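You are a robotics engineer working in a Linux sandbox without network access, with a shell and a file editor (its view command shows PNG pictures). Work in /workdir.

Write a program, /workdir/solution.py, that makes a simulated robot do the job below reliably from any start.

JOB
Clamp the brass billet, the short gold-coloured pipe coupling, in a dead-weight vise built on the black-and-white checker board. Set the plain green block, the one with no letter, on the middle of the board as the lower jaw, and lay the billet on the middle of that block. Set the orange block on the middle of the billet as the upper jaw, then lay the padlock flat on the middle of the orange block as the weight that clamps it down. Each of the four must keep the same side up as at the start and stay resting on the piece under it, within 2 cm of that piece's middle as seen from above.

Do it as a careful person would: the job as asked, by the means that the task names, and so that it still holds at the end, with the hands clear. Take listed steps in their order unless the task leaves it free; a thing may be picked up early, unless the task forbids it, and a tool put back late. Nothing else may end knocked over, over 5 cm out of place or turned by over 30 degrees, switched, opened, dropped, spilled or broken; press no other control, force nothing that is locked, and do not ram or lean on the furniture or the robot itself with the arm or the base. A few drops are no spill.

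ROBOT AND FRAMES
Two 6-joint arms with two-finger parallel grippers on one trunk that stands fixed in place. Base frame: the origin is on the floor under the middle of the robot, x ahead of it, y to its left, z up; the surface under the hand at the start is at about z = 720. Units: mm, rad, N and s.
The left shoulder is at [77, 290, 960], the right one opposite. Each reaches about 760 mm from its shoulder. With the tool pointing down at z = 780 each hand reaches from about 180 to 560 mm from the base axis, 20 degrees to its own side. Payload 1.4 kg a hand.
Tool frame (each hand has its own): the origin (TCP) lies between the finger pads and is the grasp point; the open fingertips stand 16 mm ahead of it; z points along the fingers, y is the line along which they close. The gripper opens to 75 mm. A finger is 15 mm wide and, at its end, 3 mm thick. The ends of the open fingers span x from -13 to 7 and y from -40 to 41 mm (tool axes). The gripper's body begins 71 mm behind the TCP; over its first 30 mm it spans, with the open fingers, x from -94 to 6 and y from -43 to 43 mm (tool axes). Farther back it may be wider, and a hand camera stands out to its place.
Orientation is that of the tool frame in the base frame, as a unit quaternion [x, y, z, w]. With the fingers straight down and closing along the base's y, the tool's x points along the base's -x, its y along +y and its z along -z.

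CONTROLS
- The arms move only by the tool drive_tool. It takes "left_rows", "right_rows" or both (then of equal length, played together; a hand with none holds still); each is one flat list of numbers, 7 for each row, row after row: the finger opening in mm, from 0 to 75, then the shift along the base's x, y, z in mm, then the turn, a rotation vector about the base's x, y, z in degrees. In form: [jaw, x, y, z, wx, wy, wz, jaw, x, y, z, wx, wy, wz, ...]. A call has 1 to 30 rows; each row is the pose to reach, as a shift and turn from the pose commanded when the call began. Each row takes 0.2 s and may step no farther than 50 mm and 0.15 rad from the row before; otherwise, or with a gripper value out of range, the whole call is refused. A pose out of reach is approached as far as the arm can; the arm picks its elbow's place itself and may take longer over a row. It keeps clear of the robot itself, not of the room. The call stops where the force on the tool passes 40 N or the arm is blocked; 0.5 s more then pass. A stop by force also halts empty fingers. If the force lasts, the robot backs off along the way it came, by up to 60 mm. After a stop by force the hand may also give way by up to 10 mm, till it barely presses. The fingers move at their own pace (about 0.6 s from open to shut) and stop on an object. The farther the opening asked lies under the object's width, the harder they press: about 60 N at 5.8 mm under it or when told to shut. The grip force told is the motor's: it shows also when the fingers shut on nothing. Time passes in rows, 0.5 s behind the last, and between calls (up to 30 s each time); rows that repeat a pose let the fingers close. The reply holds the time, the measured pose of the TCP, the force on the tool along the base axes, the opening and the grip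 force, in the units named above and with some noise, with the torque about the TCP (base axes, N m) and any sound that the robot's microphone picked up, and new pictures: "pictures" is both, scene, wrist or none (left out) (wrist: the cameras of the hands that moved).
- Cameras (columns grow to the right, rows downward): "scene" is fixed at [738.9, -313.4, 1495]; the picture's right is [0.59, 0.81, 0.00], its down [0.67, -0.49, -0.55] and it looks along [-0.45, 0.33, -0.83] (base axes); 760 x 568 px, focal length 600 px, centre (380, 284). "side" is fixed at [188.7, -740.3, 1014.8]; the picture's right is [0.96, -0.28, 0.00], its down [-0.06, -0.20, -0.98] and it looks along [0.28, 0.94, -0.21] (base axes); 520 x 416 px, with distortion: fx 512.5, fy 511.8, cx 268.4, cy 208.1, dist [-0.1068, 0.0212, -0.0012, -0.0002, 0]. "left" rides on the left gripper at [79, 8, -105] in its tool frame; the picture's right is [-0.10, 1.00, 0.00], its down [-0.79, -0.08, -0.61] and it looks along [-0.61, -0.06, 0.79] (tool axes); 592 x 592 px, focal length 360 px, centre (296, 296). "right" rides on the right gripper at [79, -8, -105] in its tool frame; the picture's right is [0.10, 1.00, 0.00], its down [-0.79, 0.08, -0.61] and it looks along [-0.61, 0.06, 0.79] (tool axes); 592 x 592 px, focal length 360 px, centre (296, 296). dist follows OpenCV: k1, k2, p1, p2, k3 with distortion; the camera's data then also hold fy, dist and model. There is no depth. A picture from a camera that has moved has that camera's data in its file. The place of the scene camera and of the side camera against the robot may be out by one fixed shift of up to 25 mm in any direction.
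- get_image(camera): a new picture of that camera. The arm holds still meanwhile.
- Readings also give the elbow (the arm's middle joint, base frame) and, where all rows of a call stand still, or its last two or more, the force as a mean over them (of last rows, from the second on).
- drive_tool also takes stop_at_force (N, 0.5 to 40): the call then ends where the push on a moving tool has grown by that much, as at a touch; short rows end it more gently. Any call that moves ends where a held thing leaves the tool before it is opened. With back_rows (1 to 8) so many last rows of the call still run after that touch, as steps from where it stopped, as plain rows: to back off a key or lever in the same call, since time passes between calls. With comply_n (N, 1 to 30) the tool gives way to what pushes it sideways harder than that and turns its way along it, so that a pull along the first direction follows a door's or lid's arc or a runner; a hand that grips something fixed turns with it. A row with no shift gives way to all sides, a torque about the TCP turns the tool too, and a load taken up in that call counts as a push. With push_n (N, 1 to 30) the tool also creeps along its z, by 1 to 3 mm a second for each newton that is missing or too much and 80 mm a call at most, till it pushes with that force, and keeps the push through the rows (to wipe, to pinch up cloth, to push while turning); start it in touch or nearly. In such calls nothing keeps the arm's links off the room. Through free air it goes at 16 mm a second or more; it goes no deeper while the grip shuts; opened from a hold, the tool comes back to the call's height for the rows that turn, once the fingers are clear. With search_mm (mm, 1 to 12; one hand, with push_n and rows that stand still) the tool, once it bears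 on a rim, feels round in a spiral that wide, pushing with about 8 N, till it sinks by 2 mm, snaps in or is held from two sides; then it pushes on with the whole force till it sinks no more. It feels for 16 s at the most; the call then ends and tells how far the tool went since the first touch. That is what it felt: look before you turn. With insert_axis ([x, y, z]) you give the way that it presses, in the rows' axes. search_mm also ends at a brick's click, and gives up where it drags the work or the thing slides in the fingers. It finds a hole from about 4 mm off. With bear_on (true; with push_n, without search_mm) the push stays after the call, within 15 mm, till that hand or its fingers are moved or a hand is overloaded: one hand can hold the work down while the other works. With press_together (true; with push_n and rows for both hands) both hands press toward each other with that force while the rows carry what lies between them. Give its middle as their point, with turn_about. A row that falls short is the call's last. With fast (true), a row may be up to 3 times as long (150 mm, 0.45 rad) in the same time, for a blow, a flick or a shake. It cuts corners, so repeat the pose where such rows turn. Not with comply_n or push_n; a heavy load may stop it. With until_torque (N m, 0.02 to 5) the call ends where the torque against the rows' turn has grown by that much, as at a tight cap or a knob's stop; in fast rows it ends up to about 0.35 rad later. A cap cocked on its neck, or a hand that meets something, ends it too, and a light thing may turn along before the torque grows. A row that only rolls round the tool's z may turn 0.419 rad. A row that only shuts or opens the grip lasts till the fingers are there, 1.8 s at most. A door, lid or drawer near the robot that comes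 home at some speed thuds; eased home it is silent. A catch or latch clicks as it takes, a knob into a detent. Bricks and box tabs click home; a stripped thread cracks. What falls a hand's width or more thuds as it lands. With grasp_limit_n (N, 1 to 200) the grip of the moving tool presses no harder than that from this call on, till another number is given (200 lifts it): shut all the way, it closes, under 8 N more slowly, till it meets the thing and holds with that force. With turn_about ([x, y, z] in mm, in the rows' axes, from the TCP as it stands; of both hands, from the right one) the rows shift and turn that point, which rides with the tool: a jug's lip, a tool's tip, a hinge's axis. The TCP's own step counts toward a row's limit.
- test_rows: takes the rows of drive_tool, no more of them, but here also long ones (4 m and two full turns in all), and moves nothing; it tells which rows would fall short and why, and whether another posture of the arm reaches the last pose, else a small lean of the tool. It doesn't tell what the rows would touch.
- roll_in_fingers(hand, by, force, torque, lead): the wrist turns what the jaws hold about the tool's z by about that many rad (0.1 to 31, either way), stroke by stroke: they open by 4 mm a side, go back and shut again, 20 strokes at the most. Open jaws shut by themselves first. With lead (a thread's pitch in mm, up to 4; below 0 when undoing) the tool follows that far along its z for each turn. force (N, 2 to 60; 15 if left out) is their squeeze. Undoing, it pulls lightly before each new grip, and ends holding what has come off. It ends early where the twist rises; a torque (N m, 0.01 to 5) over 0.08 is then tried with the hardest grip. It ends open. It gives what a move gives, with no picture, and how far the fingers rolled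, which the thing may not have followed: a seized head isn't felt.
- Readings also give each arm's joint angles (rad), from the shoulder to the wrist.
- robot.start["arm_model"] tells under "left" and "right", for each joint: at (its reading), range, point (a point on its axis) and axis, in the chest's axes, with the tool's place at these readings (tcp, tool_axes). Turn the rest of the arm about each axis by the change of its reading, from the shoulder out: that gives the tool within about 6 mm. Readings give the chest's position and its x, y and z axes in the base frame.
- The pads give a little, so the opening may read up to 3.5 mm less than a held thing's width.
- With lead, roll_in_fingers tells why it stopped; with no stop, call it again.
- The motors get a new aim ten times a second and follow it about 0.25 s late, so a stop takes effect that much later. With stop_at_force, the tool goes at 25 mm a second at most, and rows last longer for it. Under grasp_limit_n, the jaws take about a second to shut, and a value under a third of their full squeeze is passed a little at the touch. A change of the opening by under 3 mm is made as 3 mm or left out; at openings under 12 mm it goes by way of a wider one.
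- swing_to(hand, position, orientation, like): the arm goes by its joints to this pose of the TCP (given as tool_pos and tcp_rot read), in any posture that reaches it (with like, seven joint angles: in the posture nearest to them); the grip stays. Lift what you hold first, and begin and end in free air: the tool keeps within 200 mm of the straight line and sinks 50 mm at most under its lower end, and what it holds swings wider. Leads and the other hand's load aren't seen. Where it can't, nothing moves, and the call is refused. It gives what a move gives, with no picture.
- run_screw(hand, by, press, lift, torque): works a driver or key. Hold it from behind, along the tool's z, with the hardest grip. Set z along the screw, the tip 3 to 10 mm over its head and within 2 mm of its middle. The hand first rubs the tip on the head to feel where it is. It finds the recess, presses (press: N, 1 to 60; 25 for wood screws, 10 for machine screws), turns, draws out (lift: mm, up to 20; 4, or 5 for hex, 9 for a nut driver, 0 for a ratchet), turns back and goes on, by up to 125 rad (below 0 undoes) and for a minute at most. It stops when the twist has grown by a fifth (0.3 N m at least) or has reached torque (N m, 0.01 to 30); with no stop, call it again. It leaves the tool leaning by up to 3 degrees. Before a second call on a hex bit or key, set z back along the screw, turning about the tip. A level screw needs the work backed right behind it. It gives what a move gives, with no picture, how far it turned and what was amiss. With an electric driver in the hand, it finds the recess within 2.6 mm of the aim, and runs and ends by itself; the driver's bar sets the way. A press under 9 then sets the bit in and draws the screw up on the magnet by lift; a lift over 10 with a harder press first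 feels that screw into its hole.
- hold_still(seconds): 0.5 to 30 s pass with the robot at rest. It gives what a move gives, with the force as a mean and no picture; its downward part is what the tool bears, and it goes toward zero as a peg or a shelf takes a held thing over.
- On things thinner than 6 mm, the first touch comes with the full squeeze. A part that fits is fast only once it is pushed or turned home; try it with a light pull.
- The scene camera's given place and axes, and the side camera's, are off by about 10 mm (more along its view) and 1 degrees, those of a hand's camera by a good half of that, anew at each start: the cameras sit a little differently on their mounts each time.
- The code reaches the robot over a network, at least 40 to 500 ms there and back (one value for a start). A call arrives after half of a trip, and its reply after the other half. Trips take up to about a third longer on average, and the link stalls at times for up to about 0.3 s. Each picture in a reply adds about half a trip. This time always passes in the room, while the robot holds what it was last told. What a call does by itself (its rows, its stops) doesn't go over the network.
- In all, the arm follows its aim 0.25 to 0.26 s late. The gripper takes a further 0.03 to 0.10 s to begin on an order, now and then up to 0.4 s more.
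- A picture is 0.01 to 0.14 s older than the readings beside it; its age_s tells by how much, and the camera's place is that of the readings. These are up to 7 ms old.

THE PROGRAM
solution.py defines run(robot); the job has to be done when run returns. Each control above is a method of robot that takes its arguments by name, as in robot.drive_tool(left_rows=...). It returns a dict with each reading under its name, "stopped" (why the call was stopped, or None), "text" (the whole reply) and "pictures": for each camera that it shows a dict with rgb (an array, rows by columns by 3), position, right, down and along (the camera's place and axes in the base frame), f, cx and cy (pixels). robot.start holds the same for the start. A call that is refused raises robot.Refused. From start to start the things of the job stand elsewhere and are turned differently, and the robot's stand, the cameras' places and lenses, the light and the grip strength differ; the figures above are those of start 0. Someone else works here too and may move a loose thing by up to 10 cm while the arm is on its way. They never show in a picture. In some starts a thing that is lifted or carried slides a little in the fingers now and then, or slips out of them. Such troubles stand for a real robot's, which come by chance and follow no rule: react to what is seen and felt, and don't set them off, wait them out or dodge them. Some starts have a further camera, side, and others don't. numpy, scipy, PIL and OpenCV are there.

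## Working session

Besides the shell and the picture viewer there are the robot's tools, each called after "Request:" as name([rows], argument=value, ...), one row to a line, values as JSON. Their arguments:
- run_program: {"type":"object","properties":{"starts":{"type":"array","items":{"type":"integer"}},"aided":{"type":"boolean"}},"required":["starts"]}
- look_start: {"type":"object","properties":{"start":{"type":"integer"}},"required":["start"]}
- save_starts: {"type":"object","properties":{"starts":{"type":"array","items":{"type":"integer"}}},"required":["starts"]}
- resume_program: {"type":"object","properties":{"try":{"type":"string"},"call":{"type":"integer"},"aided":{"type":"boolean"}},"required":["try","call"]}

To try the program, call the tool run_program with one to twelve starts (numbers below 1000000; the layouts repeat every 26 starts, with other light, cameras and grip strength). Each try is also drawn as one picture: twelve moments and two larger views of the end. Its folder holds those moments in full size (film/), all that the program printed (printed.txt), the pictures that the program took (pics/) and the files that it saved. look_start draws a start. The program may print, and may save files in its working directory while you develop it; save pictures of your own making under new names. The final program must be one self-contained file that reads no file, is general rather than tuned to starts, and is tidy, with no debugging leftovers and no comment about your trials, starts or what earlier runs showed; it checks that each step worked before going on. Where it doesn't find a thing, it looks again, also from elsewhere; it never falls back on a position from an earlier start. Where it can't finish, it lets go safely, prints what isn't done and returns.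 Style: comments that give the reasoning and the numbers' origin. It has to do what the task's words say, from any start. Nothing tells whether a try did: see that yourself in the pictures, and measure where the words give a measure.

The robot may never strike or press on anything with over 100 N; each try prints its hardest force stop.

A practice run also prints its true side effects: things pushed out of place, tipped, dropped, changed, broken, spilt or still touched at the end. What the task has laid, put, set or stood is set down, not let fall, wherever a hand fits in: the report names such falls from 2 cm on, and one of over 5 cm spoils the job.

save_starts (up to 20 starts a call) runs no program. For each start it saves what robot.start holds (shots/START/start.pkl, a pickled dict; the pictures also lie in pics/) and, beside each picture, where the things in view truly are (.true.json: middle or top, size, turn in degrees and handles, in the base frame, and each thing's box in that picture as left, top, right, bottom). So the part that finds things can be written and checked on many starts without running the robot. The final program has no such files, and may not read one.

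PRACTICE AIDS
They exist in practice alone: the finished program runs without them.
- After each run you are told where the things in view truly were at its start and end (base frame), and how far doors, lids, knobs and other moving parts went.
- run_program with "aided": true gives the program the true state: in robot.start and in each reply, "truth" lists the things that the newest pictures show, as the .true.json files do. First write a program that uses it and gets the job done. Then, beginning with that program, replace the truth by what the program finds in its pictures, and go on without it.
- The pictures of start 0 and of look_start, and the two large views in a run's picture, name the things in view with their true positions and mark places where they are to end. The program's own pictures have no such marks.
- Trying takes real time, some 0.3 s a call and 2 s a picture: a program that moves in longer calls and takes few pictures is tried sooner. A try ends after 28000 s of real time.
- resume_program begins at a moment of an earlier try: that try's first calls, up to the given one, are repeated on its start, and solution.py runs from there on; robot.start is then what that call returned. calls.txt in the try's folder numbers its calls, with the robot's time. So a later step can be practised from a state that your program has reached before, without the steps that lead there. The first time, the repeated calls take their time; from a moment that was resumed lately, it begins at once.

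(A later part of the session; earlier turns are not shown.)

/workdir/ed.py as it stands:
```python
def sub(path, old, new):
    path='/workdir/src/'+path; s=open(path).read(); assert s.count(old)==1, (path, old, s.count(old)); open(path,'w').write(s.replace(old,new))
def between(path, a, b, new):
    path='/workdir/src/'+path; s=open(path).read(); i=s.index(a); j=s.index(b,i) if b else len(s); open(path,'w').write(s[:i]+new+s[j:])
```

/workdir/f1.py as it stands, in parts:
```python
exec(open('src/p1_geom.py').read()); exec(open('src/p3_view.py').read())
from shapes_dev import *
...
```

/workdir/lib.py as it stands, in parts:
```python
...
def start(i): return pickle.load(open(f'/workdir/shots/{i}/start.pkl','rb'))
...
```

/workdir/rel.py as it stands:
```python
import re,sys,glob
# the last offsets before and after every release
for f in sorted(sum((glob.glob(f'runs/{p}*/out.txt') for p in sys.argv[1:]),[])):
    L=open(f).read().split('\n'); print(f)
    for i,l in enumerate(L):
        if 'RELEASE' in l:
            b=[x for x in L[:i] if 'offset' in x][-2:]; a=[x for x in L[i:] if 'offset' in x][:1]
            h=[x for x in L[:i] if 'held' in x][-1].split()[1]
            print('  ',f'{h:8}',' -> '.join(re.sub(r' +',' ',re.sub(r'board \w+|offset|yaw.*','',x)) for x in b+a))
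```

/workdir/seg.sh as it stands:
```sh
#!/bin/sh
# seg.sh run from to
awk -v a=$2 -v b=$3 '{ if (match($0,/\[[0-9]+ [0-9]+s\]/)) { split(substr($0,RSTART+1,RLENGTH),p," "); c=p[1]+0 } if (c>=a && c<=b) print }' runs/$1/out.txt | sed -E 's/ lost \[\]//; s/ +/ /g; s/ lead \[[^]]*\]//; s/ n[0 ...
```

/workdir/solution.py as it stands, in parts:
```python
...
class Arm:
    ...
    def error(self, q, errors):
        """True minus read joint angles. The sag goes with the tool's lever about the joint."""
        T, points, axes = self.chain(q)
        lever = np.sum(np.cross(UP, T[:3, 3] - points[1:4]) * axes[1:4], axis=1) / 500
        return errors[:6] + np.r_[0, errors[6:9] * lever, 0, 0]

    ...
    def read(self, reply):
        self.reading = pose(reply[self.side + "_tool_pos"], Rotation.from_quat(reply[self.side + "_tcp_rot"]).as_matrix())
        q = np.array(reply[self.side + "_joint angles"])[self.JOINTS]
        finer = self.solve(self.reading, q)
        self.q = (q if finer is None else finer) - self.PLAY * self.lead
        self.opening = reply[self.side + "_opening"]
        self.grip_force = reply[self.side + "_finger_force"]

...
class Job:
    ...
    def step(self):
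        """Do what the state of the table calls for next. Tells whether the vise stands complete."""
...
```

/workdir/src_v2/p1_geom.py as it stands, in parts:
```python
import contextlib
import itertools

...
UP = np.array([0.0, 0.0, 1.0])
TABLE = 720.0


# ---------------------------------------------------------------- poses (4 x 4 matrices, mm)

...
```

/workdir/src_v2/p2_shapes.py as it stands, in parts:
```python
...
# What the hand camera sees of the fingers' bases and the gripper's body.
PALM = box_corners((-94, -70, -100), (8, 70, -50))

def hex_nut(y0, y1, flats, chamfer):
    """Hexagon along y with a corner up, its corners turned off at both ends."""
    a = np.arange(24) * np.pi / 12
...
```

```bash
cd /workdir && ./seg.sh 015_start34 108 150 230; echo; ./seg.sh 015_start26 108 122 230
```

```text
[109 228s] look tool [ 370.1 -171. 811.3] open 74.9 seen ['padlock'] stack 3
 [110 231s] follow to [ 389.3 -172.6 762.1] miss [ 1.3 0.4 1.2 -0. -0.1 -0.1] F [-3.5, -1.1, 1.1]
[111 232s] look tool [ 390.6 -172.2 763.3] open 74.9 seen [] lost ['padlock'] stack 3
[111 232s] TROUBLE the padlock is not where it was | None
[111 232s] RECOVER
 [113 235s] follow to [ 373.5 -171.5 810.3] miss [-0.1 0.2 -0.8 0.1 0.2 0.2] F [2.5, 0.8, -1.6]
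[115 237s] look tool [ 373.3 -171.2 809.6] open 74.9 seen [] lost ['padlock'] stack 3
[115 237s] LOCATE padlock
 [116 241s] follow to [ 355.2 -183.7 853.6] miss [ 1.5 0.2 1.4 0. -0.1 -0.1] F [3.4, 1.4, -0.3]
[117 241s] look tool [ 356.7 -183.5 855. ] open 74.9 seen ['green', 'billet', 'orange', 'padlock'] stack 3
[117 241s] TAKE padlock heading 0 tilt 20 short 0 open 75.0 [434.0 -257.4 727.2 0.4 -0.2 0.1]
 [118 245s] follow to [ 403.9 -257.7 810.1] miss [ 2.3 -0.4 0.4 0.1 -0.3 -0.1] F [-3.4, 0.2, 0.4]
[120 247s] look tool [ 406.4 -258.1 810.5] open 74.9 seen ['green', 'padlock'] stack 3
 [121 250s] follow to [ 422.6 -259.7 762.8] miss [ 0.5 -1. 2. -0.2 -0.3 0.2] F [-3.1, 1.2, 0.9]
[122 250s] look tool [ 423.2 -260.6 764.8] open 74.9 seen ['green', 'padlock'] stack 3
 [123 252s] follow to [ 430.5 -259.4 740.1] miss [ 0.7 0.1 0.8 -0.1 -0. 0.1] F [-1.5, -0.2, 1.7]
[124 253s] look tool [ 431.2 -259.3 741. ] open 74.9 seen ['padlock'] stack 3
 [126 257s] follow to [ 434. -258.6 756.3] miss [-2.2 0. -3.2 0.3 0.4 0.1] F [1.2, 0.7, -3.2]
[127 258s] look tool [ 431.8 -258.6 753.1] open 39.4 seen ['green'] stack 3
 held padlock in hand [ 4.1 0.3 12.8] pose [432.4 -258.2 739.6 1.1 0.3 -0.3] fit (1.0, 1.0, 1) TRUE [[440.0, -243.0, 739.0], 1]
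[127 258s] PUT padlock
 [128 263s] follow to [ 540.8 -104.2 868.7] miss [-1.6 -1.1 -4.3 -0.5 0.5 -0.2] F [-6.4, -3.8, -1.2]
[129 264s] look tool [ 539.3 -105.3 864.4] open 39.4 seen ['green', 'orange'] stack 3
 held padlock in hand [ 4.6 0.2 15. ] pose [540.0 -105.0 848.7 14.8 -8.0 -1.8] fit (0.57, 0.99, 46) TRUE [[542.0, -85.0, 849.0], 8]
 offset [-1. -1.7 14.3] share 0.26 lean 8.1 board False true [ 8. 1. 37.] yaw -73.0 
[129 264s] TROUBLE a pose is out of reach | None
[129 264s] RECOVER
 [131 267s] follow to [ 537.9 -102. 876.4] miss [-2.4 -2. -2.4 -0.2 0.7 -0. ] F [-1.3, -0.7, -3.7]
[131 267s] PUT padlock
[131 267s] TROUBLE the padlock cannot be set down as it is held | None
[131 267s] RECOVER
 [133 270s] follow to [ 535.6 -104. 886.1] miss [-0. -0.6 1.2 0. -0.1 -0. ] F [-2.5, -1.8, -2.4]
[133 270s] PUT padlock
[133 270s] TROUBLE the padlock cannot be set down as it is held | None
[133 270s] RECOVER
 [135 272s] follow to [ 535.7 -104.6 899.4] miss [-0.8 -0.1 -1.6 -0. 0.2 0. ] F [-2.9, -1.6, -2.5]
[135 272s] SET DOWN padlock [array([403., -67., 720.])]
 [136 277s] follow to [404.2 -66.2 763.3] miss [-3. 0.2 -2.8 -0.2 0.3 -0.1] F [-0.3, -1.2, -1.2]
 [137 278s] follow to [401.2 -66. 754.5] miss [-0.3 0.4 -1. -0. -0. 0. ] F [-1.6, -1.0, 1.3]
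 [138 279s] follow to [401.2 -66. 751.5] miss [-0.4 0.3 0.6 -0.1 -0.1 0.3] F [-0.4, -0.6, -0.1]
 [139 281s] follow to [401.2 -66. 748.5] miss [-0.9 -0.3 -0.3 -0.1 -0.1 0.2] F [-2.1, -1.6, 0.9]
 [140 282s] follow to [401.2 -66. 745.5] miss [ 1.1 0.9 -0.8 0.1 -0.2 -0. ] F [-3.3, -2.4, 0.7]
 [141 283s] follow to [401.2 -66. 742.5] miss [ 2.1 1. 0.1 0.3 -0.4 -0.1] F [0.7, 0.1, 1.3]
 [142 284s] follow to [401.2 -66. 739.5] miss [ 1.6 1.5 2.9 0.4 -0.3 -0.2] F [3.4, 0.7, 2.8]
 [143 286s] follow to [401.2 -66. 736.5] miss [ 1.6 1.4 5.7 0.1 -0.3 -0.1] F [-0.1, -0.8, 4.1]
[143 286s] RELEASE
 [145 291s] follow to [392.3 -75.9 816.1] miss [ 0. 0.4 0.5 -0.2 0.2 -0. ] F [0.3, 0.3, -3.1]
[146 292s] look tool [392.5 -75.5 816.6] open 74.9 seen ['green', 'padlock'] stack 0
 offset [-2.3 -1.4 -0.3] share 0.23 lean 0.1 board False true [-1. -4. 25.] yaw -72.0 
[146 292s] LOCATE billet
 [147 296s] follow to [ 494.4 -115.7 910.3] miss [ 1.4 0.3 1.8 -0.1 -0.2 0.1] F [-4.6, -1.3, -0.8]
[148 296s] look tool [ 495.8 -115.4 912.1] open 74.9 seen ['green', 'orange'] stack 1
 offset [ 2.7 -0.4 0. ] share 0.23 lean 0.8 board False true [ 0. 0. 34.] yaw -72.0 
 [149 300s] follow to [ 493.6 -154.2 900.1] miss [ 0.7 0.2 1. -0.1 -0.3 -0.2] F [4.4, 1.8, 0.9]
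[150 301s] look tool [ 494.4 -154.2 901.1] open 74.9 seen ['green', 'billet', 'orange', 'padlock'] stack 1
 offset [1.9 0.4 0. ] share 0.16 lean 1.0 board False true [ 0. 0. 34.] yaw -72.0 
[150 301s] TAKE padlock heading 45 tilt 20 short 0 open 75.0 [403.0 -62.1 725.3 44.7 0.1 -0.1]

 [108 262s] follow to [ 395.7 -212.5 735.6] miss [ 1. -0.1 0.9 0.2 -0.3 0.1] F [-3.3, -0.5, 2.1]
[109 263s] look tool [ 396.8 -212.7 736.5] open 74.9 seen ['padlock'] stack 3
 [111 267s] follow to [ 399.8 -212. 752.4] miss [-3.1 -1.1 -2.9 -0.3 0.7 0. ] F [0.6, 1.0, -4.0]
[112 268s] look tool [ 396.8 -213.1 749.5] open 39.2 seen ['green'] stack 3
 held padlock in hand [ 5.2 0.2 12.6] pose [399.7 -212.9 736.2 1.2 0.7 0.4] fit (0.96, 0.96, 1) TRUE [[401.0, -221.0, 739.0], 1]
[112 268s] PUT padlock
 [113 273s] follow to [580.6 -56.9 868.1] miss [-3.8 -1.6 -4.7 -0.4 0.6 -0. ] F [-8.2, -3.9, -1.3]
[114 274s] look tool [576.8 -58.5 863.4] open 39.2 seen [] stack 3
 held padlock in hand [ 5.1 0.2 12.5] pose [579.2 -56.8 850.2 30.0 0.7 0.3] fit (0.98, 0.98, 1) TRUE [[584.0, -63.0, 850.0], 1]
 offset [-3.9 -1.7 15.4] share 0.70 lean 0.8 board False true [-11. -8. 38.] yaw -61.0 
[114 274s] TROUBLE what should bear the padlock is not where it was | None
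[114 274s] RECOVER
 [116 277s] follow to [576.9 -58.4 875.4] miss [-2.9 -0.9 -6.1 -0.5 1. 0.1] F [-0.3, -0.6, -2.8]
[116 277s] PUT padlock
 [117 280s] follow to [580.6 -56.9 888. ] miss [-3.1 -0.6 -4.9 -0.5 0.9 0.1] F [0.4, 0.5, -2.6]
[118 280s] look tool [577.5 -57.5 883.2] open 39.2 seen ['green', 'billet', 'orange'] stack 3
 held padlock in hand [ 5.1 0.3 12.5] pose [579.8 -55.8 870.0 30.1 0.9 0.3] fit (0.99, 0.99, 1) TRUE [[585.0, -62.0, 869.0], 1]
 offset [-19.6 -12.8 35.3] share 3.90 lean 0.9 board False true [-10. -7. 57.] yaw -61.0 
 [119 283s] follow to [596.8 -44.7 883.1] miss [-1.2 -1.3 -0.7 -0. 0.4 -0.3] F [-7.2, -4.3, -2.4]
[120 284s] look tool [595.7 -46. 882.6] open 39.2 seen ['orange'] stack 3
 held padlock in hand [ 5.1 0.3 12.5] pose [598.1 -44.2 869.4 29.7 0.5 0.0] fit (0.99, 0.99, 1) TRUE [[603.0, -50.0, 869.0], 1]
 offset [-0.8 -0.1 35.1] share 0.13 lean 0.5 board False true [ 8. 5. 57.] yaw -61.0 
 [121 286s] follow to [596.4 -45.9 853.5] miss [-1.7 -0.8 -1.8 -0.1 0.3 -0.2] F [-0.4, -0.1, 0.7]
[122 287s] look tool [594.7 -46.6 851.5] open 39.2 seen ['green', 'billet', 'orange'] stack 3
 held padlock in hand [ 5.1 0.4 12.5] pose [597.2 -44.8 838.3 29.9 0.4 0.3] fit (0.96, 0.96, 1) TRUE [[602.0, -51.0, 838.0], 1]
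 offset [-1.8 -0.7 3.7] share 0.32 lean 0.5 board False true [ 7. 4. 26.] yaw -61.0 
```

View /workdir/runs/015_start34/film.png

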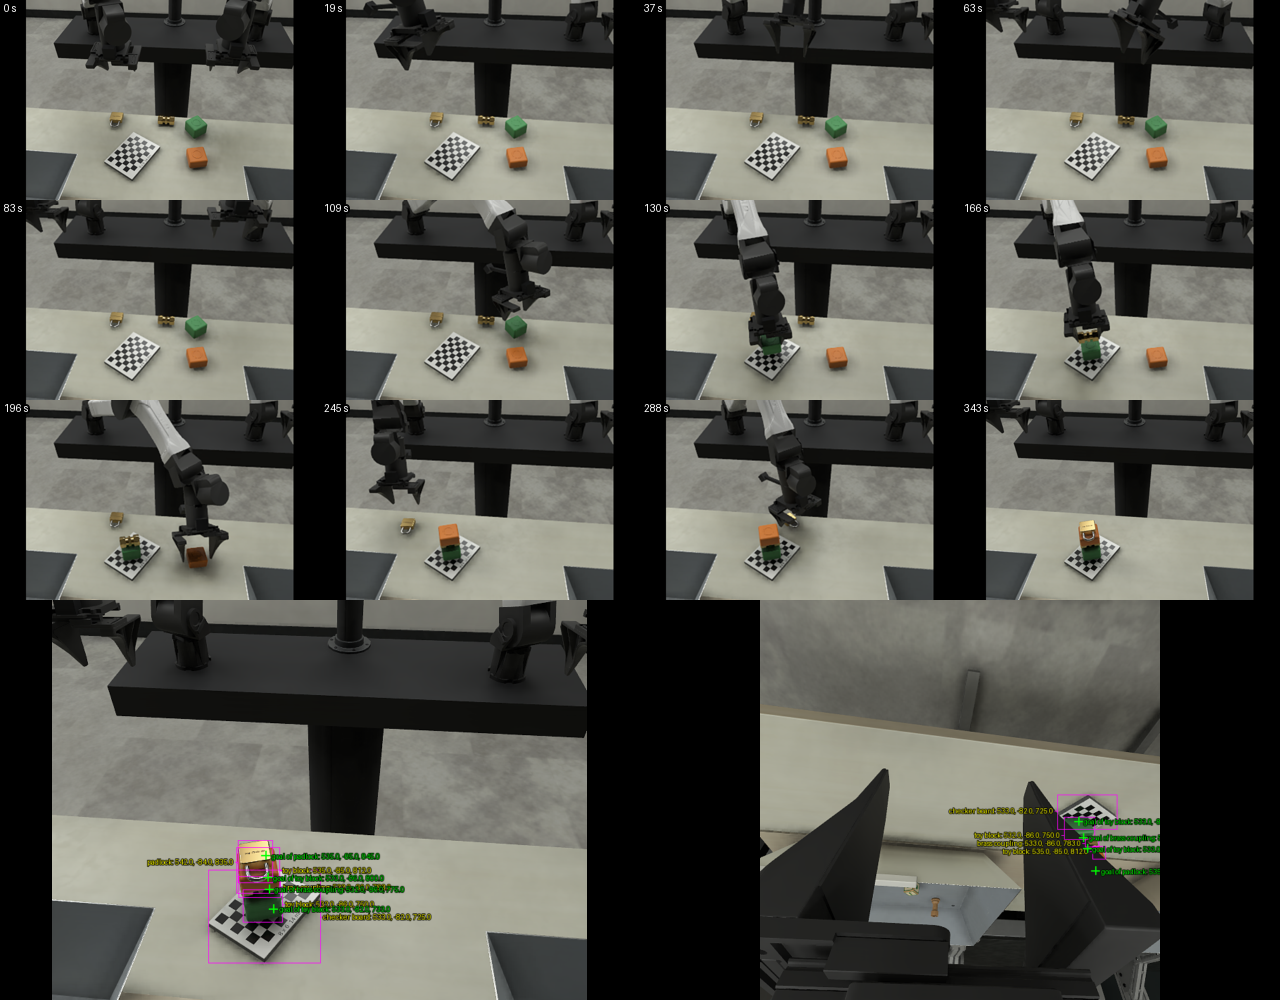

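```bash
cd /workdir && rm -rf src_v3 && cp -r src src_v3 && cat > e11.py <<'EOF'
from ed import *
sub('p1_geom.py', 'import contextlib\n', '''"""Build a dead-weight vise on the checker board: green block, brass billet, orange block, padlock.

The arms are soft and lie degrees off their readings, while the billet's upper flat, on which
the last two pieces have to balance, is only 15 mm wide. So the work is done by sight:

1. Each hand camera looks at the board from six postures, which gives that arm's joint errors.
2. A survey maps the bins and finds the pieces, by fitting their outlines to the pictures.
3. Each piece is taken and lowered in small steps, with a look after each. The held piece and
   what is to bear it show in one picture, so their offset is known whatever the arm's error.
4. What the pictures show decides the next step. So a piece that has been moved, or has slid
   or slipped in the fingers, is found and taken again, and the pieces still go on in order.

Lengths are in mm and angles in rad. Poses are 4 x 4 matrices, in the base frame unless said otherwise.
"""
import contextlib
''')
sub('p1_geom.py', 'TABLE = 720.0\n', "TABLE = 720.0   # the height of its top, as the task gives it\n")
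sub('p1_geom.py', ' poses (4 x 4 matrices, mm)', ' poses')
sub('p2_shapes.py', '(8, 70, -50))\n\ndef hex_nut', '(8, 70, -50))\n\n\ndef hex_nut')
EOF
python3 e11.py && ./build.sh final && python3 - <<'EOF'
import re
s=open('/workdir/solution.py').read()
print(len(s.split('\n')), max(len(l) for l in s.split('\n')))
print([m.start() for m in re.finditer(r'\n\n\n\n',s)])
import ast
t=ast.parse(s)
names=[n.name for n in ast.walk(t) if isinstance(n,(ast.FunctionDef,ast.ClassDef))]
for n in names:
    if len(re.findall(r'\b'+n+r'\b',s))<2: print('unused',n)
for m in re.finditer(r'^([A-Z_]+)(, [A-Z_]+)? =',s,re.M):
    if len(re.findall(r'\b'+m.group(1)+r'\b',s))<2: print('unused',m.group(1))
for i,l in enumerate(s.split('\n')):
    if len(l)>120: print(i+1,len(l))
EOF
python3 -m pyflakes solution.py 2>&1 | head; ./build.sh
```

```text
1371 133
[6297]
155 126
430 122
646 126
672 123
714 128
775 133
822 124
898 126
1088 125
1164 125
1257 123
1285 127
python3.13: No module named pyflakes
```

Request:
run_program(starts=[37,41,42,44,47,50,51,52,53,54,55,56], aided=true)

```text
start 37: the program ran to its end; ended at 277 s after 121 calls; force stops 0; side effects: none; picture: runs/016_start37/film.png
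truly, at the start (base frame, mm): toy block middle [403.0, 158.0, 740.0], turned -97.0 degrees; checker board middle [545.0, 20.0, 725.0], turned 161.0 degrees; brass coupling middle [396.0, 69.0, 734.0], turned -90.0 degrees; toy block middle [510.0, 193.0, 735.0], turned 133.0 degrees; padlock middle [456.0, -144.0, 727.0], turned -90.0 degrees; yo-yo middle [727.0, 375.0, 748.0], turned -89.0 degrees
truly, at the end (base frame, mm): toy block middle [544.0, 16.0, 750.0], turned -149.0 degrees; checker board middle [545.0, 20.0, 725.0], turned 161.0 degrees; brass coupling middle [545.0, 15.0, 783.0], turned -119.0 degrees; toy block middle [546.0, 15.0, 812.0], turned 61.0 degrees; padlock middle [553.0, 20.0, 835.0], turned -59.0 degrees
The vise stands: green block, billet, orange block, padlock.

start 41: the program ran to its end; ended at 299 s after 134 calls; force stops 0; side effects: none; picture: runs/016_start41/film.png
truly, at the start (base frame, mm): toy block middle [387.0, 127.0, 740.0], turned 5.0 degrees; checker board middle [573.0, -99.0, 725.0], turned 90.0 degrees; brass coupling middle [439.0, -86.0, 734.0], turned -90.0 degrees; toy block middle [540.0, 148.0, 735.0], turned 176.0 degrees; padlock middle [475.0, -188.0, 727.0], turned -90.0 degrees
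truly, at the end (base frame, mm): toy block middle [571.0, -100.0, 750.0], turned -120.0 degrees; checker board middle [573.0, -99.0, 725.0], turned 90.0 degrees; brass coupling middle [569.0, -102.0, 783.0], turned -90.0 degrees; toy block middle [569.0, -103.0, 812.0], turned 134.0 degrees; padlock middle [577.0, -101.0, 835.0], turned -75.0 degrees
The vise stands: green block, billet, orange block, padlock.

start 42: the program ran to its end; ended at 359 s after 149 calls; force stops 0; side effects: none; picture: runs/016_start42/film.png
truly, at the start (base frame, mm): toy block middle [436.0, 126.0, 740.0], turned 87.0 degrees; checker board middle [618.0, 14.0, 725.0], turned -170.0 degrees; brass coupling middle [476.0, -67.0, 734.0], turned -90.0 degrees; toy block middle [589.0, 118.0, 735.0], turned 79.0 degrees; padlock middle [457.0, -260.0, 727.0], turned -90.0 degrees
truly, at the end (base frame, mm): toy block middle [617.0, 9.0, 750.0], turned 59.0 degrees; checker board middle [618.0, 14.0, 725.0], turned -170.0 degrees; brass coupling middle [614.0, 11.0, 783.0], turned -122.0 degrees; toy block middle [614.0, 11.0, 812.0], turned 59.0 degrees; padlock middle [623.0, 16.0, 835.0], turned -62.0 degrees
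The vise stands: green block, billet, orange block, padlock.

start 44: the program ran to its end; ended at 270 s after 126 calls; force stops 0; side effects: none; picture: runs/016_start44/film.png
truly, at the start (base frame, mm): toy block middle [408.0, 98.0, 740.0], turned -46.0 degrees; checker board middle [556.0, -114.0, 725.0], turned 6.0 degrees; brass coupling middle [434.0, 13.0, 734.0], turned -90.0 degrees; toy block middle [594.0, 44.0, 735.0], turned 151.0 degrees; padlock middle [404.0, -203.0, 727.0], turned -90.0 degrees
truly, at the end (base frame, mm): toy block middle [554.0, -113.0, 750.0], turned -77.0 degrees; checker board middle [556.0, -114.0, 725.0], turned 6.0 degrees; brass coupling middle [555.0, -113.0, 783.0], turned -76.0 degrees; toy block middle [555.0, -115.0, 812.0], turned 134.0 degrees; padlock middle [565.0, -114.0, 835.0], turned -76.0 degrees
The vise stands: green block, billet, orange block, padlock.

start 47: the program ran to its end; ended at 307 s after 128 calls; force stops 0; side effects: none; picture: runs/016_start47/film.png
truly, at the start (base frame, mm): toy block middle [340.0, 136.0, 740.0], turned 12.0 degrees; checker board middle [514.0, -116.0, 725.0], turned 137.0 degrees; brass coupling middle [341.0, 52.0, 734.0], turned -90.0 degrees; toy block middle [542.0, 22.0, 735.0], turned -162.0 degrees; padlock middle [363.0, -48.0, 727.0], turned -90.0 degrees; yo-yo middle [727.0, 325.0, 748.0], turned -89.0 degrees
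truly, at the end (base frame, mm): toy block middle [512.0, -120.0, 750.0], turned -60.0 degrees; checker board middle [514.0, -116.0, 725.0], turned 137.0 degrees; brass coupling middle [510.0, -121.0, 783.0], turned -60.0 degrees; toy block middle [508.0, -121.0, 812.0], turned -165.0 degrees; padlock middle [517.0, -119.0, 835.0], turned -75.0 degrees
The vise stands: green block, billet, orange block, padlock.

start 50: the program ran to its end; ended at 270 s after 126 calls; force stops 0; side effects: none; picture: runs/016_start50/film.png
truly, at the start (base frame, mm): toy block middle [350.0, 162.0, 740.0], turned -177.0 degrees; checker board middle [501.0, -31.0, 725.0], turned 11.0 degrees; brass coupling middle [390.0, 88.0, 734.0], turned -90.0 degrees; toy block middle [467.0, 155.0, 735.0], turned 75.0 degrees; padlock middle [360.0, 6.0, 727.0], turned -90.0 degrees
truly, at the end (base frame, mm): toy block middle [502.0, -30.0, 750.0], turned 118.0 degrees; checker board middle [501.0, -31.0, 725.0], turned 11.0 degrees; brass coupling middle [498.0, -31.0, 783.0], turned -60.0 degrees; toy block middle [497.0, -30.0, 812.0], turned 59.0 degrees; padlock middle [507.0, -24.0, 835.0], turned -60.0 degrees
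The vise stands: green block, billet, orange block, padlock.

start 51: the program ran to its end; ended at 284 s after 126 calls; force stops 0; side effects: none; picture: runs/016_start51/film.png
truly, at the start (base frame, mm): toy block middle [410.0, 50.0, 740.0], turned -43.0 degrees; checker board middle [578.0, -46.0, 725.0], turned 157.0 degrees; brass coupling middle [423.0, -79.0, 734.0], turned -90.0 degrees; toy block middle [537.0, 115.0, 735.0], turned 155.0 degrees; padlock middle [480.0, -310.0, 727.0], turned -90.0 degrees
truly, at the end (base frame, mm): toy block middle [578.0, -50.0, 750.0], turned -58.0 degrees; checker board middle [578.0, -46.0, 725.0], turned 157.0 degrees; brass coupling middle [576.0, -49.0, 783.0], turned -59.0 degrees; toy block middle [581.0, -54.0, 812.0], turned 153.0 degrees; padlock middle [586.0, -49.0, 835.0], turned -58.0 degrees
The vise stands: green block, billet, orange block, padlock.

start 52: the program ran to its end; ended at 289 s after 128 calls; force stops 0; side effects: none; picture: runs/016_start52/film.png
truly, at the start (base frame, mm): toy block middle [413.0, 91.0, 740.0], turned 37.0 degrees; checker board middle [597.0, -53.0, 725.0], turned -63.0 degrees; brass coupling middle [393.0, 12.0, 734.0], turned -90.0 degrees; toy block middle [540.0, 121.0, 735.0], turned 69.0 degrees; padlock middle [404.0, -221.0, 727.0], turned -90.0 degrees
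truly, at the end (base frame, mm): toy block middle [599.0, -52.0, 750.0], turned 29.0 degrees; checker board middle [597.0, -53.0, 725.0], turned -63.0 degrees; brass coupling middle [597.0, -52.0, 783.0], turned -61.0 degrees; toy block middle [598.0, -54.0, 812.0], turned 59.0 degrees; padlock middle [609.0, -48.0, 835.0], turned -61.0 degrees
The vise stands: green block, billet, orange block, padlock.

start 53: the program ran to its end; ended at 344 s after 160 calls; force stops 0; side effects: none; picture: runs/016_start53/film.png
truly, at the start (base frame, mm): toy block middle [446.0, 127.0, 740.0], turned -117.0 degrees; checker board middle [559.0, -42.0, 725.0], turned 168.0 degrees; brass coupling middle [387.0, 21.0, 734.0], turned -90.0 degrees; toy block middle [608.0, 121.0, 735.0], turned 117.0 degrees; padlock middle [413.0, -82.0, 727.0], turned -90.0 degrees
truly, at the end (base frame, mm): toy block middle [558.0, -47.0, 750.0], turned -150.0 degrees; checker board middle [559.0, -42.0, 725.0], turned 168.0 degrees; brass coupling middle [559.0, -46.0, 783.0], turned -60.0 degrees; toy block middle [558.0, -47.0, 812.0], turned 59.0 degrees; padlock middle [567.0, -41.0, 835.0], turned -60.0 degrees
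The vise stands: green block, billet, orange block, padlock.

start 54: the program ran to its end; ended at 363 s after 146 calls; force stops 0; side effects: none; picture: runs/016_start54/film.png
truly, at the start (base frame, mm): toy block middle [391.0, 126.0, 740.0], turned -149.0 degrees; checker board middle [525.0, -75.0, 725.0], turned -144.0 degrees; brass coupling middle [355.0, -51.0, 734.0], turned -90.0 degrees; toy block middle [528.0, 147.0, 735.0], turned 137.0 degrees; padlock middle [361.0, -251.0, 727.0], turned -90.0 degrees
truly, at the end (base frame, mm): toy block middle [527.0, -79.0, 750.0], turned -150.0 degrees; checker board middle [525.0, -75.0, 725.0], turned -144.0 degrees; brass coupling middle [524.0, -80.0, 783.0], turned -60.0 degrees; toy block middle [522.0, -80.0, 812.0], turned 45.0 degrees; padlock middle [529.0, -74.0, 835.0], turned -59.0 degrees
The vise stands: green block, billet, orange block, padlock.

start 55: the program ran to its end; ended at 281 s after 129 calls; force stops 0; side effects: none; picture: runs/016_start55/film.png
truly, at the start (base frame, mm): toy block middle [398.0, 74.0, 740.0], turned 56.0 degrees; checker board middle [575.0, -128.0, 725.0], turned 76.0 degrees; brass coupling middle [499.0, -8.0, 734.0], turned -90.0 degrees; toy block middle [548.0, 83.0, 735.0], turned -110.0 degrees; padlock middle [456.0, -210.0, 727.0], turned -90.0 degrees
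truly, at the end (base frame, mm): toy block middle [575.0, -126.0, 750.0], turned 43.0 degrees; checker board middle [575.0, -128.0, 725.0], turned 76.0 degrees; brass coupling middle [574.0, -126.0, 783.0], turned -76.0 degrees; toy block middle [573.0, -127.0, 812.0], turned -166.0 degrees; padlock middle [583.0, -124.0, 835.0], turned -76.0 degrees
The vise stands: green block, billet, orange block, padlock.

start 56: the program ran to its end; ended at 278 s after 124 calls; force stops 0; side effects: none; picture: runs/016_start56/film.png
truly, at the start (base frame, mm): toy block middle [395.0, 107.0, 740.0], turned 65.0 degrees; checker board middle [560.0, -9.0, 725.0], turned 142.0 degrees; brass coupling middle [383.0, -72.0, 734.0], turned -90.0 degrees; toy block middle [521.0, 164.0, 735.0], turned 4.0 degrees; padlock middle [407.0, -182.0, 727.0], turned -90.0 degrees
truly, at the end (base frame, mm): toy block middle [557.0, -14.0, 750.0], turned 31.0 degrees; checker board middle [560.0, -9.0, 725.0], turned 142.0 degrees; brass coupling middle [554.0, -16.0, 783.0], turned -59.0 degrees; toy block middle [554.0, -15.0, 812.0], turned -29.0 degrees; padlock middle [560.0, -9.0, 835.0], turned -59.0 degrees
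The vise stands: green block, billet, orange block, padlock.
```

```bash
cd /workdir; cat > ev.sh <<'EOF'
#!/bin/sh
for d in runs/$1*; do echo "== $d"; grep -E "TROUBLE|LOCATE|SET DOWN|Trace" $d/out.txt | head -n -1 | cut -c1-170; done
EOF
chmod +x ev.sh; ./ev.sh 016_; python3 rel.py 016_ | grep -E "runs|orange|padlock" | cut -c1-230
```

```text
== runs/016_start37
== runs/016_start41
[62 156s] TROUBLE the billet is not where it was | None
== runs/016_start42
[59 145s] LOCATE padlock
== runs/016_start44
== runs/016_start47
== runs/016_start50
== runs/016_start51
== runs/016_start52
== runs/016_start53
[61 142s] TROUBLE the billet has moved | None
[78 180s] SET DOWN padlock [array([414.,  55., 720.])]
== runs/016_start54
[37 107s] LOCATE padlock
[77 204s] TROUBLE the billet has moved | None
== runs/016_start55
== runs/016_start56
runs/016_start37/out.txt
   orange    [-0.6 0.1 2.8] share 0.10 lean 0.2 true [-1. 0. 31.]  ->  [-0.2 -0.5 0.4] share 0.04 lean 0.0 true [ 0. -1. 28.]  ->  [ 0.2 -0.7 -0. ] share 0.10 lean 0.7 true [ 0. -1. 28.] 
   padlock   [-2.2 -0.9 1.2] share 0.29 lean 0.9 true [ 6. 5. 23.]  ->  [-0.9 -0.2 0.2] share 0.13 lean 0.4 true [ 7. 5. 22.]  ->  [-0.8 -0. -0. ] share 0.11 lean 0.1 true [ 7. 5. 23.] 
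runs/016_start41/out.txt
   orange    [-0.3 -0.2 1.8] share 0.05 lean 0.3 true [-1. 0. 30.]  ->  [ 0.1 -0.5 -0. ] share 0.04 lean 0.4 true [-1. 0. 28.]  ->  [ 0.1 -0.7 -0. ] share 0.06 lean 0.1 true [ 0. -1. 28.] 
   padlock   [-1.3 -0.5 2.8] share 0.22 lean 0.2 true [ 8. 2. 25.]  ->  [-1.3 -0.7 0. ] share 0.22 lean 0.3 true [ 8. 2. 23.]  ->  [-1.4 -0.9 -0. ] share 0.25 lean 0.2 true [ 8. 2. 23.] 
runs/016_start42/out.txt
   orange    [-1.8 0.5 0.1] share 0.30 lean 0.3 true [-2. 1. 28.]  ->  [ 0. -0.3 -0.1] share 0.04 lean 0.4 true [ 0. 0. 29.]  ->  [-0. -0.2 0. ] share 0.02 lean 0.2 true [ 0. 0. 28.] 
   padlock   [-2.6 -1.4 1.6] share 0.33 lean 0.8 true [ 8. 4. 23.]  ->  [-1.8 -0.9 0.6] share 0.23 lean 0.3 true [ 8. 5. 23.]  ->  [-0.8 0.2 0. ] share 0.14 lean 0.7 true [ 9. 5. 23.] 
runs/016_start44/out.txt
   orange    [-0.8 -0.7 2.2] share 0.16 lean 0.2 true [ 0. -2. 30.]  ->  [-0. -1.2 0.7] share 0.11 lean 0.0 true [ 1. -2. 28.]  ->  [ 0.3 -1.6 -0. ] share 0.14 lean 0.2 true [ 1. -2. 28.] 
   padlock   [-1.1 -1.1 1.7] share 0.23 lean 0.3 true [ 9. 1. 24.]  ->  [-0.5 -1.2 0.1] share 0.15 lean 0.2 true [ 9. 1. 22.]  ->  [-0.3 -1.1 0. ] share 0.13 lean 0.1 true [10. 1. 23.] 
runs/016_start47/out.txt
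   orange    [-1.8 -0.6 4.3] share 0.31 lean 0.2 true [-2. -1. 33.]  ->  [-1.4 -0.5 -0.3] share 0.24 lean 0.2 true [-2. 0. 28.]  ->  [-1.5 -0.5 -0. ] share 0.26 lean 0.1 true [-2. -1. 28.] 
   padlock   [-1.9 -0.6 2.4] share 0.33 lean 0.5 true [ 9. 3. 25.]  ->  [-1.3 -0.3 -0.3] share 0.22 lean 0.3 true [10. 3. 22.]  ->  [-1.5 -0.4 0. ] share 0.25 lean 0.3 true [ 9. 2. 23.] 
runs/016_start50/out.txt
   orange    [-0.4 0.3 2.2] share 0.06 lean 0.2 true [ 0. 0. 31.]  ->  [-0.5 0.1 -0.7] share 0.07 lean 0.4 true [-1. 1. 29.]  ->  [-0.7 0.2 0. ] share 0.09 lean 0.1 true [-1. 1. 28.] 
   padlock   [-1.1 -0.8 1.7] share 0.23 lean 0.5 true [ 9. 5. 24.]  ->  [-0.8 -0.6 1.1] share 0.17 lean 0.5 true [ 9. 5. 23.]  ->  [-0.2 -0.1 0. ] share 0.03 lean 0.4 true [10. 6. 23.] 
runs/016_start51/out.txt
   orange    [-0.2 1.4 2.7] share 0.14 lean 0.4 true [ 1. 1. 30.]  ->  [0.6 2.2 0.6] share 0.29 lean 0.3 true [ 1. 2. 28.]  ->  [0.9 1.9 0. ] share 0.30 lean 0.1 true [ 1. 2. 28.] 
   padlock   [-2.2 0.7 0.4] share 0.29 lean 0.3 true [ 5. 4. 22.]  ->  [-2.1 0.7 0.5] share 0.28 lean 0.2 true [ 5. 5. 22.]  ->  [-2.3 1.2 0. ] share 0.29 lean 0.7 true [ 5. 5. 23.] 
runs/016_start52/out.txt
   orange    [-0.8 -0.2 0.6] share 0.13 lean 0.3 true [ 0. -1. 28.]  ->  [ 0. -0.8 0.6] share 0.08 lean 0.4 true [ 1. -1. 28.]  ->  [ 0.3 -0.9 -0. ] share 0.09 lean 0.1 true [ 1. -2. 28.] 
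   padlock   [0.9 0.5 6. ] share 0.17 lean 0.3 true [10. 6. 28.]  ->  [1.6 0.7 0.5] share 0.29 lean 0.3 true [11. 6. 23.]  ->  [ 1.9 0.9 -0. ] share 0.35 lean 0.3 true [11. 6. 23.] 
runs/016_start53/out.txt
   padlock   [ 2.7 -0.6 -0.2] share 0.23 lean 0.3 true [-1. -5. 26.]  ->  [ 0.3 -1.5 -1.2] share 0.13 lean 0.0 true [-1. -5. 25.]  ->  [-3. -1.8 18.9] share 0.29 lean 0.3 true [-2. -1. 51.] 
   orange    [-1.8 -0. 3.8] share 0.28 lean 0.4 true [-1. -1. 31.]  ->  [-2.2 -1.1 0.4] share 0.41 lean 0.3 true [-1. -2. 28.]  ->  [-1.7 -1.4 0. ] share 0.37 lean 0.2 true [-1. -2. 28.] 
   padlock   [-1.6 -0.1 0.7] share 0.25 lean 0.1 true [ 9. 7. 23.]  ->  [-1.2 0. 0.7] share 0.18 lean 0.1 true [ 9. 6. 23.]  ->  [-0.9 0.4 -0. ] share 0.12 lean 0.3 true [ 9. 6. 23.] 
runs/016_start54/out.txt
   orange    [-2.3 1.2 2.4] share 0.29 lean 0.5 true [-2. 1. 30.]  ->  [-1.6 0.5 0.4] share 0.22 lean 0.3 true [-2. 0. 29.]  ->  [-1.5 0.4 0. ] share 0.21 lean 0.2 true [-2. 0. 28.] 
   padlock   [-1.9 0.4 2.3] share 0.26 lean 0.5 true [ 8. 7. 26.]  ->  [-1.9 0.2 -0.8] share 0.27 lean 0.3 true [ 7. 6. 23.]  ->  [-2.3 0.1 -0. ] share 0.34 lean 0.5 true [ 7. 6. 23.] 
runs/016_start55/out.txt
   orange    [-0.3 -1. 4.5] share 0.12 lean 0.2 true [ 0. -1. 33.]  ->  [-0.8 -1.5 -0. ] share 0.23 lean 0.2 true [-1. -1. 28.]  ->  [-0.6 -1.4 0. ] share 0.19 lean 0.2 true [-1. -1. 28.] 
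   padlock   [-1.4 -0.4 1.2] share 0.24 lean 0.3 true [10. 3. 23.]  ->  [-1.1 -0. 0.3] share 0.18 lean 0.0 true [ 9. 3. 23.]  ->  [-0.8 0. 0. ] share 0.12 lean 0.3 true [10. 3. 23.] 
runs/016_start56/out.txt
   orange    [-0.8 1.2 1.7] share 0.12 lean 0.4 true [-1. 1. 30.]  ->  [-0.4 1. -0. ] share 0.09 lean 0.3 true [-1. 1. 28.]  ->  [-0.5 1.2 -0. ] share 0.11 lean 0.3 true [-1. 1. 28.] 
   padlock   [-1.5 -0.3 3.6] share 0.24 lean 0.4 true [ 7. 5. 26.]  ->  [-1.6 0.6 0.3] share 0.21 lean 0.3 true [ 8. 6. 23.]  ->  [-1.7 1.1 0. ] share 0.21 lean 0.1 true [ 6. 6. 23.] 
```

```bash
cd /workdir && ./seg.sh 016_start51 88 130 230; python3 - <<'EOF'
import pickle,numpy as np
L=pickle.load(open('/workdir/runs/016_start51/log.pkl','rb'))
for i,(n,kw,r) in enumerate(L):
    if i<88: continue
    t={(x['name'],tuple(x['size'])):x for x in r.get('truth',[])}
    o=t.get(('toy block',(50,50,30)))
    if o: print(i,o['centre'],o['yaw'],o.get('tilt'))
EOF
```

```text
[88 206s] look tool [545.1 98. 752.6] open 49.0 seen ['green', 'billet'] stack 2
 held orange in hand [1.4 0.2 6.8] pose [548.6 96.5 746.8 63.0 -0.0 -0.1] fit (0.91, 0.91, 1) TRUE [[536.0, 114.0, 748.0], 0]
[88 206s] PUT orange block
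 [89 210s] follow to [577.1 -68.1 836.2] miss [-1.6 -0.1 -0.4 -0.1 0.1 0.2] F [-6.0, 3.1, 0.1]
[90 211s] look tool [575.6 -68.1 835.9] open 49.0 seen ['green', 'billet'] stack 2
 held orange in hand [1.4 0.1 6.8] pose [579.0 -70.0 830.1 60.2 0.1 0.0] fit (0.98, 0.98, 1) TRUE [[571.0, -50.0, 830.0], 0]
 offset [-3.9 0.8 18.8] share 0.54 lean 0.1 board False true [-3. 0. 46.] yaw 152.0 
 [91 213s] follow to [579.4 -69. 821.8] miss [ 0.5 0.6 1.7 0.1 -0.2 0.1] F [-4.6, 2.1, 2.2]
[92 214s] look tool [580. -68.3 823.5] open 49.0 seen ['green', 'billet'] stack 2
 held orange in hand [1.4 0.1 6.8] pose [583.4 -70.1 817.7 60.2 -0.2 -0.1] fit (0.97, 0.97, 1) TRUE [[576.0, -48.0, 818.0], 0]
 offset [1.6 2. 6. ] share 0.40 lean 0.2 board False true [ 2. 2. 34.] yaw 152.0 
 [93 216s] follow to [578.4 -70.3 821. ] miss [-0.5 -0.4 -1.8 0.1 0.1 -0.1] F [-3.8, 2.4, 0.3]
[94 217s] look tool [577.9 -70.8 819.3] open 49.0 seen ['green', 'billet'] stack 2
 held orange in hand [1.4 0.1 6.8] pose [581.3 -72.6 813.4 59.8 0.2 0.0] fit (0.96, 0.96, 1) TRUE [[574.0, -52.0, 813.0], 0]
 offset [-0.9 -1.4 1.6] share 0.26 lean 0.2 board False true [ 0. -2. 29.] yaw 152.0 
 [95 218s] follow to [577.9 -70.8 816.7] miss [-0.7 -0.9 1.5 -0.2 -0.1 -0.2] F [-0.4, 0.0, 1.9]
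[96 219s] look tool [577.3 -71.6 818.1] open 49.0 seen ['green', 'billet'] stack 2
 held orange in hand [1.4 0.2 6.8] pose [580.6 -73.5 812.3 59.7 0.1 0.2] fit (0.95, 0.95, 1) TRUE [[573.0, -54.0, 812.0], 0]
 offset [-1.6 -3.2 0.5] share 0.52 lean 0.3 board False true [-1. -4. 28.] yaw 151.0 
 [97 221s] follow to [578.8 -68.5 824.6] miss [-0.7 -0.1 -3.9 0. 0.5 -0.1] F [4.2, -2.6, -2.1]
[98 222s] look tool [578.2 -68.7 820.7] open 49.0 seen ['green', 'billet'] stack 2
 held orange in hand [1.4 0.2 6.8] pose [581.6 -70.5 814.8 60.0 0.4 -0.1] fit (0.96, 0.96, 1) TRUE [[575.0, -49.0, 814.0], 1]
 offset [-0.2 1.4 2.7] share 0.14 lean 0.4 board False true [ 1. 1. 30.] yaw 152.0 
 [99 223s] follow to [578.2 -68.7 817. ] miss [ 0.3 0.8 1. 0.1 -0.2 -0.1] F [-1.0, 0.0, 1.7]
[100 224s] look tool [578.6 -67.9 817.9] open 49.0 seen ['green', 'billet'] stack 2
 held orange in hand [1.4 0.2 6.8] pose [582.0 -69.7 812.1 59.9 0.2 -0.2] fit (0.93, 0.93, 1) TRUE [[575.0, -48.0, 812.0], 1]
 offset [0.6 2.2 0.6] share 0.29 lean 0.3 board False true [ 1. 2. 28.] yaw 152.0 
[100 224s] RELEASE
 [102 229s] follow to [533.5 -41.1 870.7] miss [ 2.4 -0.4 -0.6 -0. -0.6 0. ] F [1.0, 0.3, -0.3]
[103 230s] look tool [535.9 -41.6 870.2] open 75.0 seen ['green', 'billet', 'orange'] stack 2
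 offset [0.9 1.9 0. ] share 0.30 lean 0.1 board False true [ 1. 2. 28.] yaw 152.0 
[103 230s] TAKE padlock heading -2 tilt 30 short 0 open 75.0 [463.9 -327.1 727.6 -2.1 0.0 -0.0]
 [104 237s] follow to [240. 375. 960.] miss [ 0.1 0.2 2. 0.2 -0.7 0.1] F [0.0, -1.1, -2.0]
 [105 241s] follow to [ 419.3 -325.5 804.8] miss [ 0.5 -0.2 0.7 0.2 -0.1 -0.2] F [-3.3, -0.6, 1.4]
[107 243s] look tool [ 419.9 -325.7 805.5] open 75.0 seen ['green', 'orange', 'padlock'] stack 3
 [108 246s] follow to [ 450. -327.2 763.2] miss [ 0.4 -0.5 1.7 0.1 0.2 0. ] F [-2.9, -0.8, 1.5]
[109 247s] look tool [ 450.5 -327.7 764.9] open 75.0 seen ['padlock'] stack 3
 [110 249s] follow to [ 462.5 -327.1 740.8] miss [ 0.7 0.9 0.9 -0.1 -0.3 0.4] F [-3.6, 0.1, 2.6]
[111 250s] look tool [ 463.3 -326.3 741.7] open 75.0 seen ['padlock'] stack 3
 [113 254s] follow to [ 464.9 -326.7 756.6] miss [-3.4 0.8 -4.7 -0. 0.8 -0.2] F [0.3, 0.2, -4.1]
[114 255s] look tool [ 461.5 -325.9 752. ] open 39.4 seen [] stack 3
 held padlock in hand [ 2.4 1.2 13.4] pose [466.1 -324.9 739.1 -2.3 0.8 -0.0] fit (0.99, 0.99, 1) TRUE [[476.0, -308.0, 737.0], 1]
[114 255s] PUT padlock
 [115 262s] follow to [579.1 -73.1 867.2] miss [-3.8 0.8 -4.4 -0.1 0.7 0.2] F [-7.1, -3.4, -1.9]
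[116 262s] look tool [575.3 -72.1 862.8] open 39.4 seen ['green', 'billet', 'orange'] stack 3
 held padlock in hand [ 2.4 1.2 13.3] pose [578.6 -68.8 850.0 30.2 0.6 0.2] fit (0.91, 0.91, 1) TRUE [[582.0, -46.0, 850.0], 1]
 offset [-1. -2.4 16.1] share 0.36 lean 0.7 board False true [ 7. 2. 38.] yaw -58.0 
 [117 264s] follow to [576.2 -69.8 850.7] miss [-0.6 0.6 -3.6 -0.1 0.2 -0. ] F [7.4, 3.3, 2.3]
[118 265s] look tool [575.6 -69.2 847.1] open 39.4 seen ['green', 'billet', 'orange'] stack 3
 held padlock in hand [ 2.3 1.3 13.2] pose [579.0 -65.8 834.6 29.9 0.3 0.0] fit (0.93, 0.93, 1) TRUE [[582.0, -43.0, 834.0], 0]
 offset [-2.2 0.7 0.4] share 0.29 lean 0.3 board False true [ 5. 4. 22.] yaw -58.0 
 [119 266s] follow to [575.6 -69.2 845.7] miss [ 0.1 0.2 1.1 0. -0.1 -0. ] F [3.0, 0.8, 2.4]
[120 267s] look tool [575.9 -69. 846.8] open 39.4 seen ['green', 'billet', 'orange'] stack 3
 held padlock in hand [ 2.3 1.2 13.2] pose [579.2 -65.6 834.3 29.8 0.2 -0.0] fit (0.96, 0.96, 1) TRUE [[582.0, -42.0, 834.0], 0]
 offset [-2.1 0.7 0.5] share 0.28 lean 0.2 board False true [ 5. 5. 22.] yaw -58.0 
[120 267s] RELEASE
 [122 273s] follow to [543.1 -88.1 909.5] miss [ 0.7 -0.5 -0.5 -0. -0. 0.2] F [5.2, 3.1, 1.2]
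[123 274s] look tool [543.8 -88.7 909. ] open 75.0 seen ['green', 'orange', 'padlock'] stack 3
 offset [-2.3 1.2 0. ] share 0.29 lean 0.7 board False true [ 5. 5. 23.] yaw -58.0 
[123 274s] LOCATE padlock
 [124 277s] follow to [ 553.8 -108.1 943.1] miss [ 1.9 -0.3 3. 0. -0.4 -0.2] F [-7.0, -1.0, -1.8]
[125 278s] look tool [ 555.7 -108.4 946.3] open 75.0 seen ['orange', 'padlock'] stack 4
 [126 284s] follow to [ 240. -375. 960.] miss [-0.7 -0.5 0.9 -0.3 -0.7 -0.2] F [2.0, 0.8, 0.4]
cpu 31.606927979
88 [536.0, 114.0, 748.0] 155.0 0
89 [571.0, -50.0, 830.0] 152.0 0
90 [571.0, -50.0, 830.0] 152.0 0
91 [576.0, -48.0, 818.0] 152.0 0
92 [576.0, -48.0, 818.0] 152.0 0
93 [574.0, -52.0, 813.0] 152.0 0
94 [574.0, -52.0, 813.0] 152.0 0
95 [573.0, -54.0, 812.0] 151.0 0
96 [573.0, -54.0, 812.0] 151.0 0
97 [575.0, -49.0, 814.0] 152.0 1
98 [575.0, -49.0, 814.0] 152.0 1
99 [575.0, -48.0, 812.0] 152.0 1
100 [575.0, -48.0, 812.0] 152.0 1
101 [575.0, -48.0, 812.0] 152.0 0
102 [575.0, -48.0, 812.0] 152.0 0
103 [575.0, -48.0, 812.0] 152.0 0
104 [575.0, -48.0, 812.0] 152.0 0
105 [575.0, -48.0, 812.0] 152.0 0
106 [575.0, -48.0, 812.0] 152.0 0
107 [575.0, -48.0, 812.0] 152.0 0
108 [575.0, -48.0, 812.0] 152.0 0
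109 [575.0, -48.0, 812.0] 152.0 0
110 [575.0, -48.0, 812.0] 152.0 0
111 [575.0, -48.0, 812.0] 152.0 0
112 [575.0, -48.0, 812.0] 152.0 0
113 [575.0, -48.0, 812.0] 152.0 0
114 [575.0, -48.0, 812.0] 152.0 0
115 [575.0, -48.0, 812.0] 152.0 0
116 [575.0, -48.0, 812.0] 152.0 0
117 [577.0, -48.0, 812.0] 152.0 0
118 [577.0, -47.0, 812.0] 152.0 0
119 [577.0, -47.0, 812.0] 152.0 0
120 [577.0, -47.0, 812.0] 152.0 0
121 [581.0, -54.0, 812.0] 153.0 0
122 [581.0, -54.0, 812.0] 153.0 0
123 [581.0, -54.0, 812.0] 153.0 0
124 [581.0, -54.0, 812.0] 153.0 0
125 [581.0, -54.0, 812.0] 153.0 0
126 [581.0, -54.0, 812.0] 153.0 0
```

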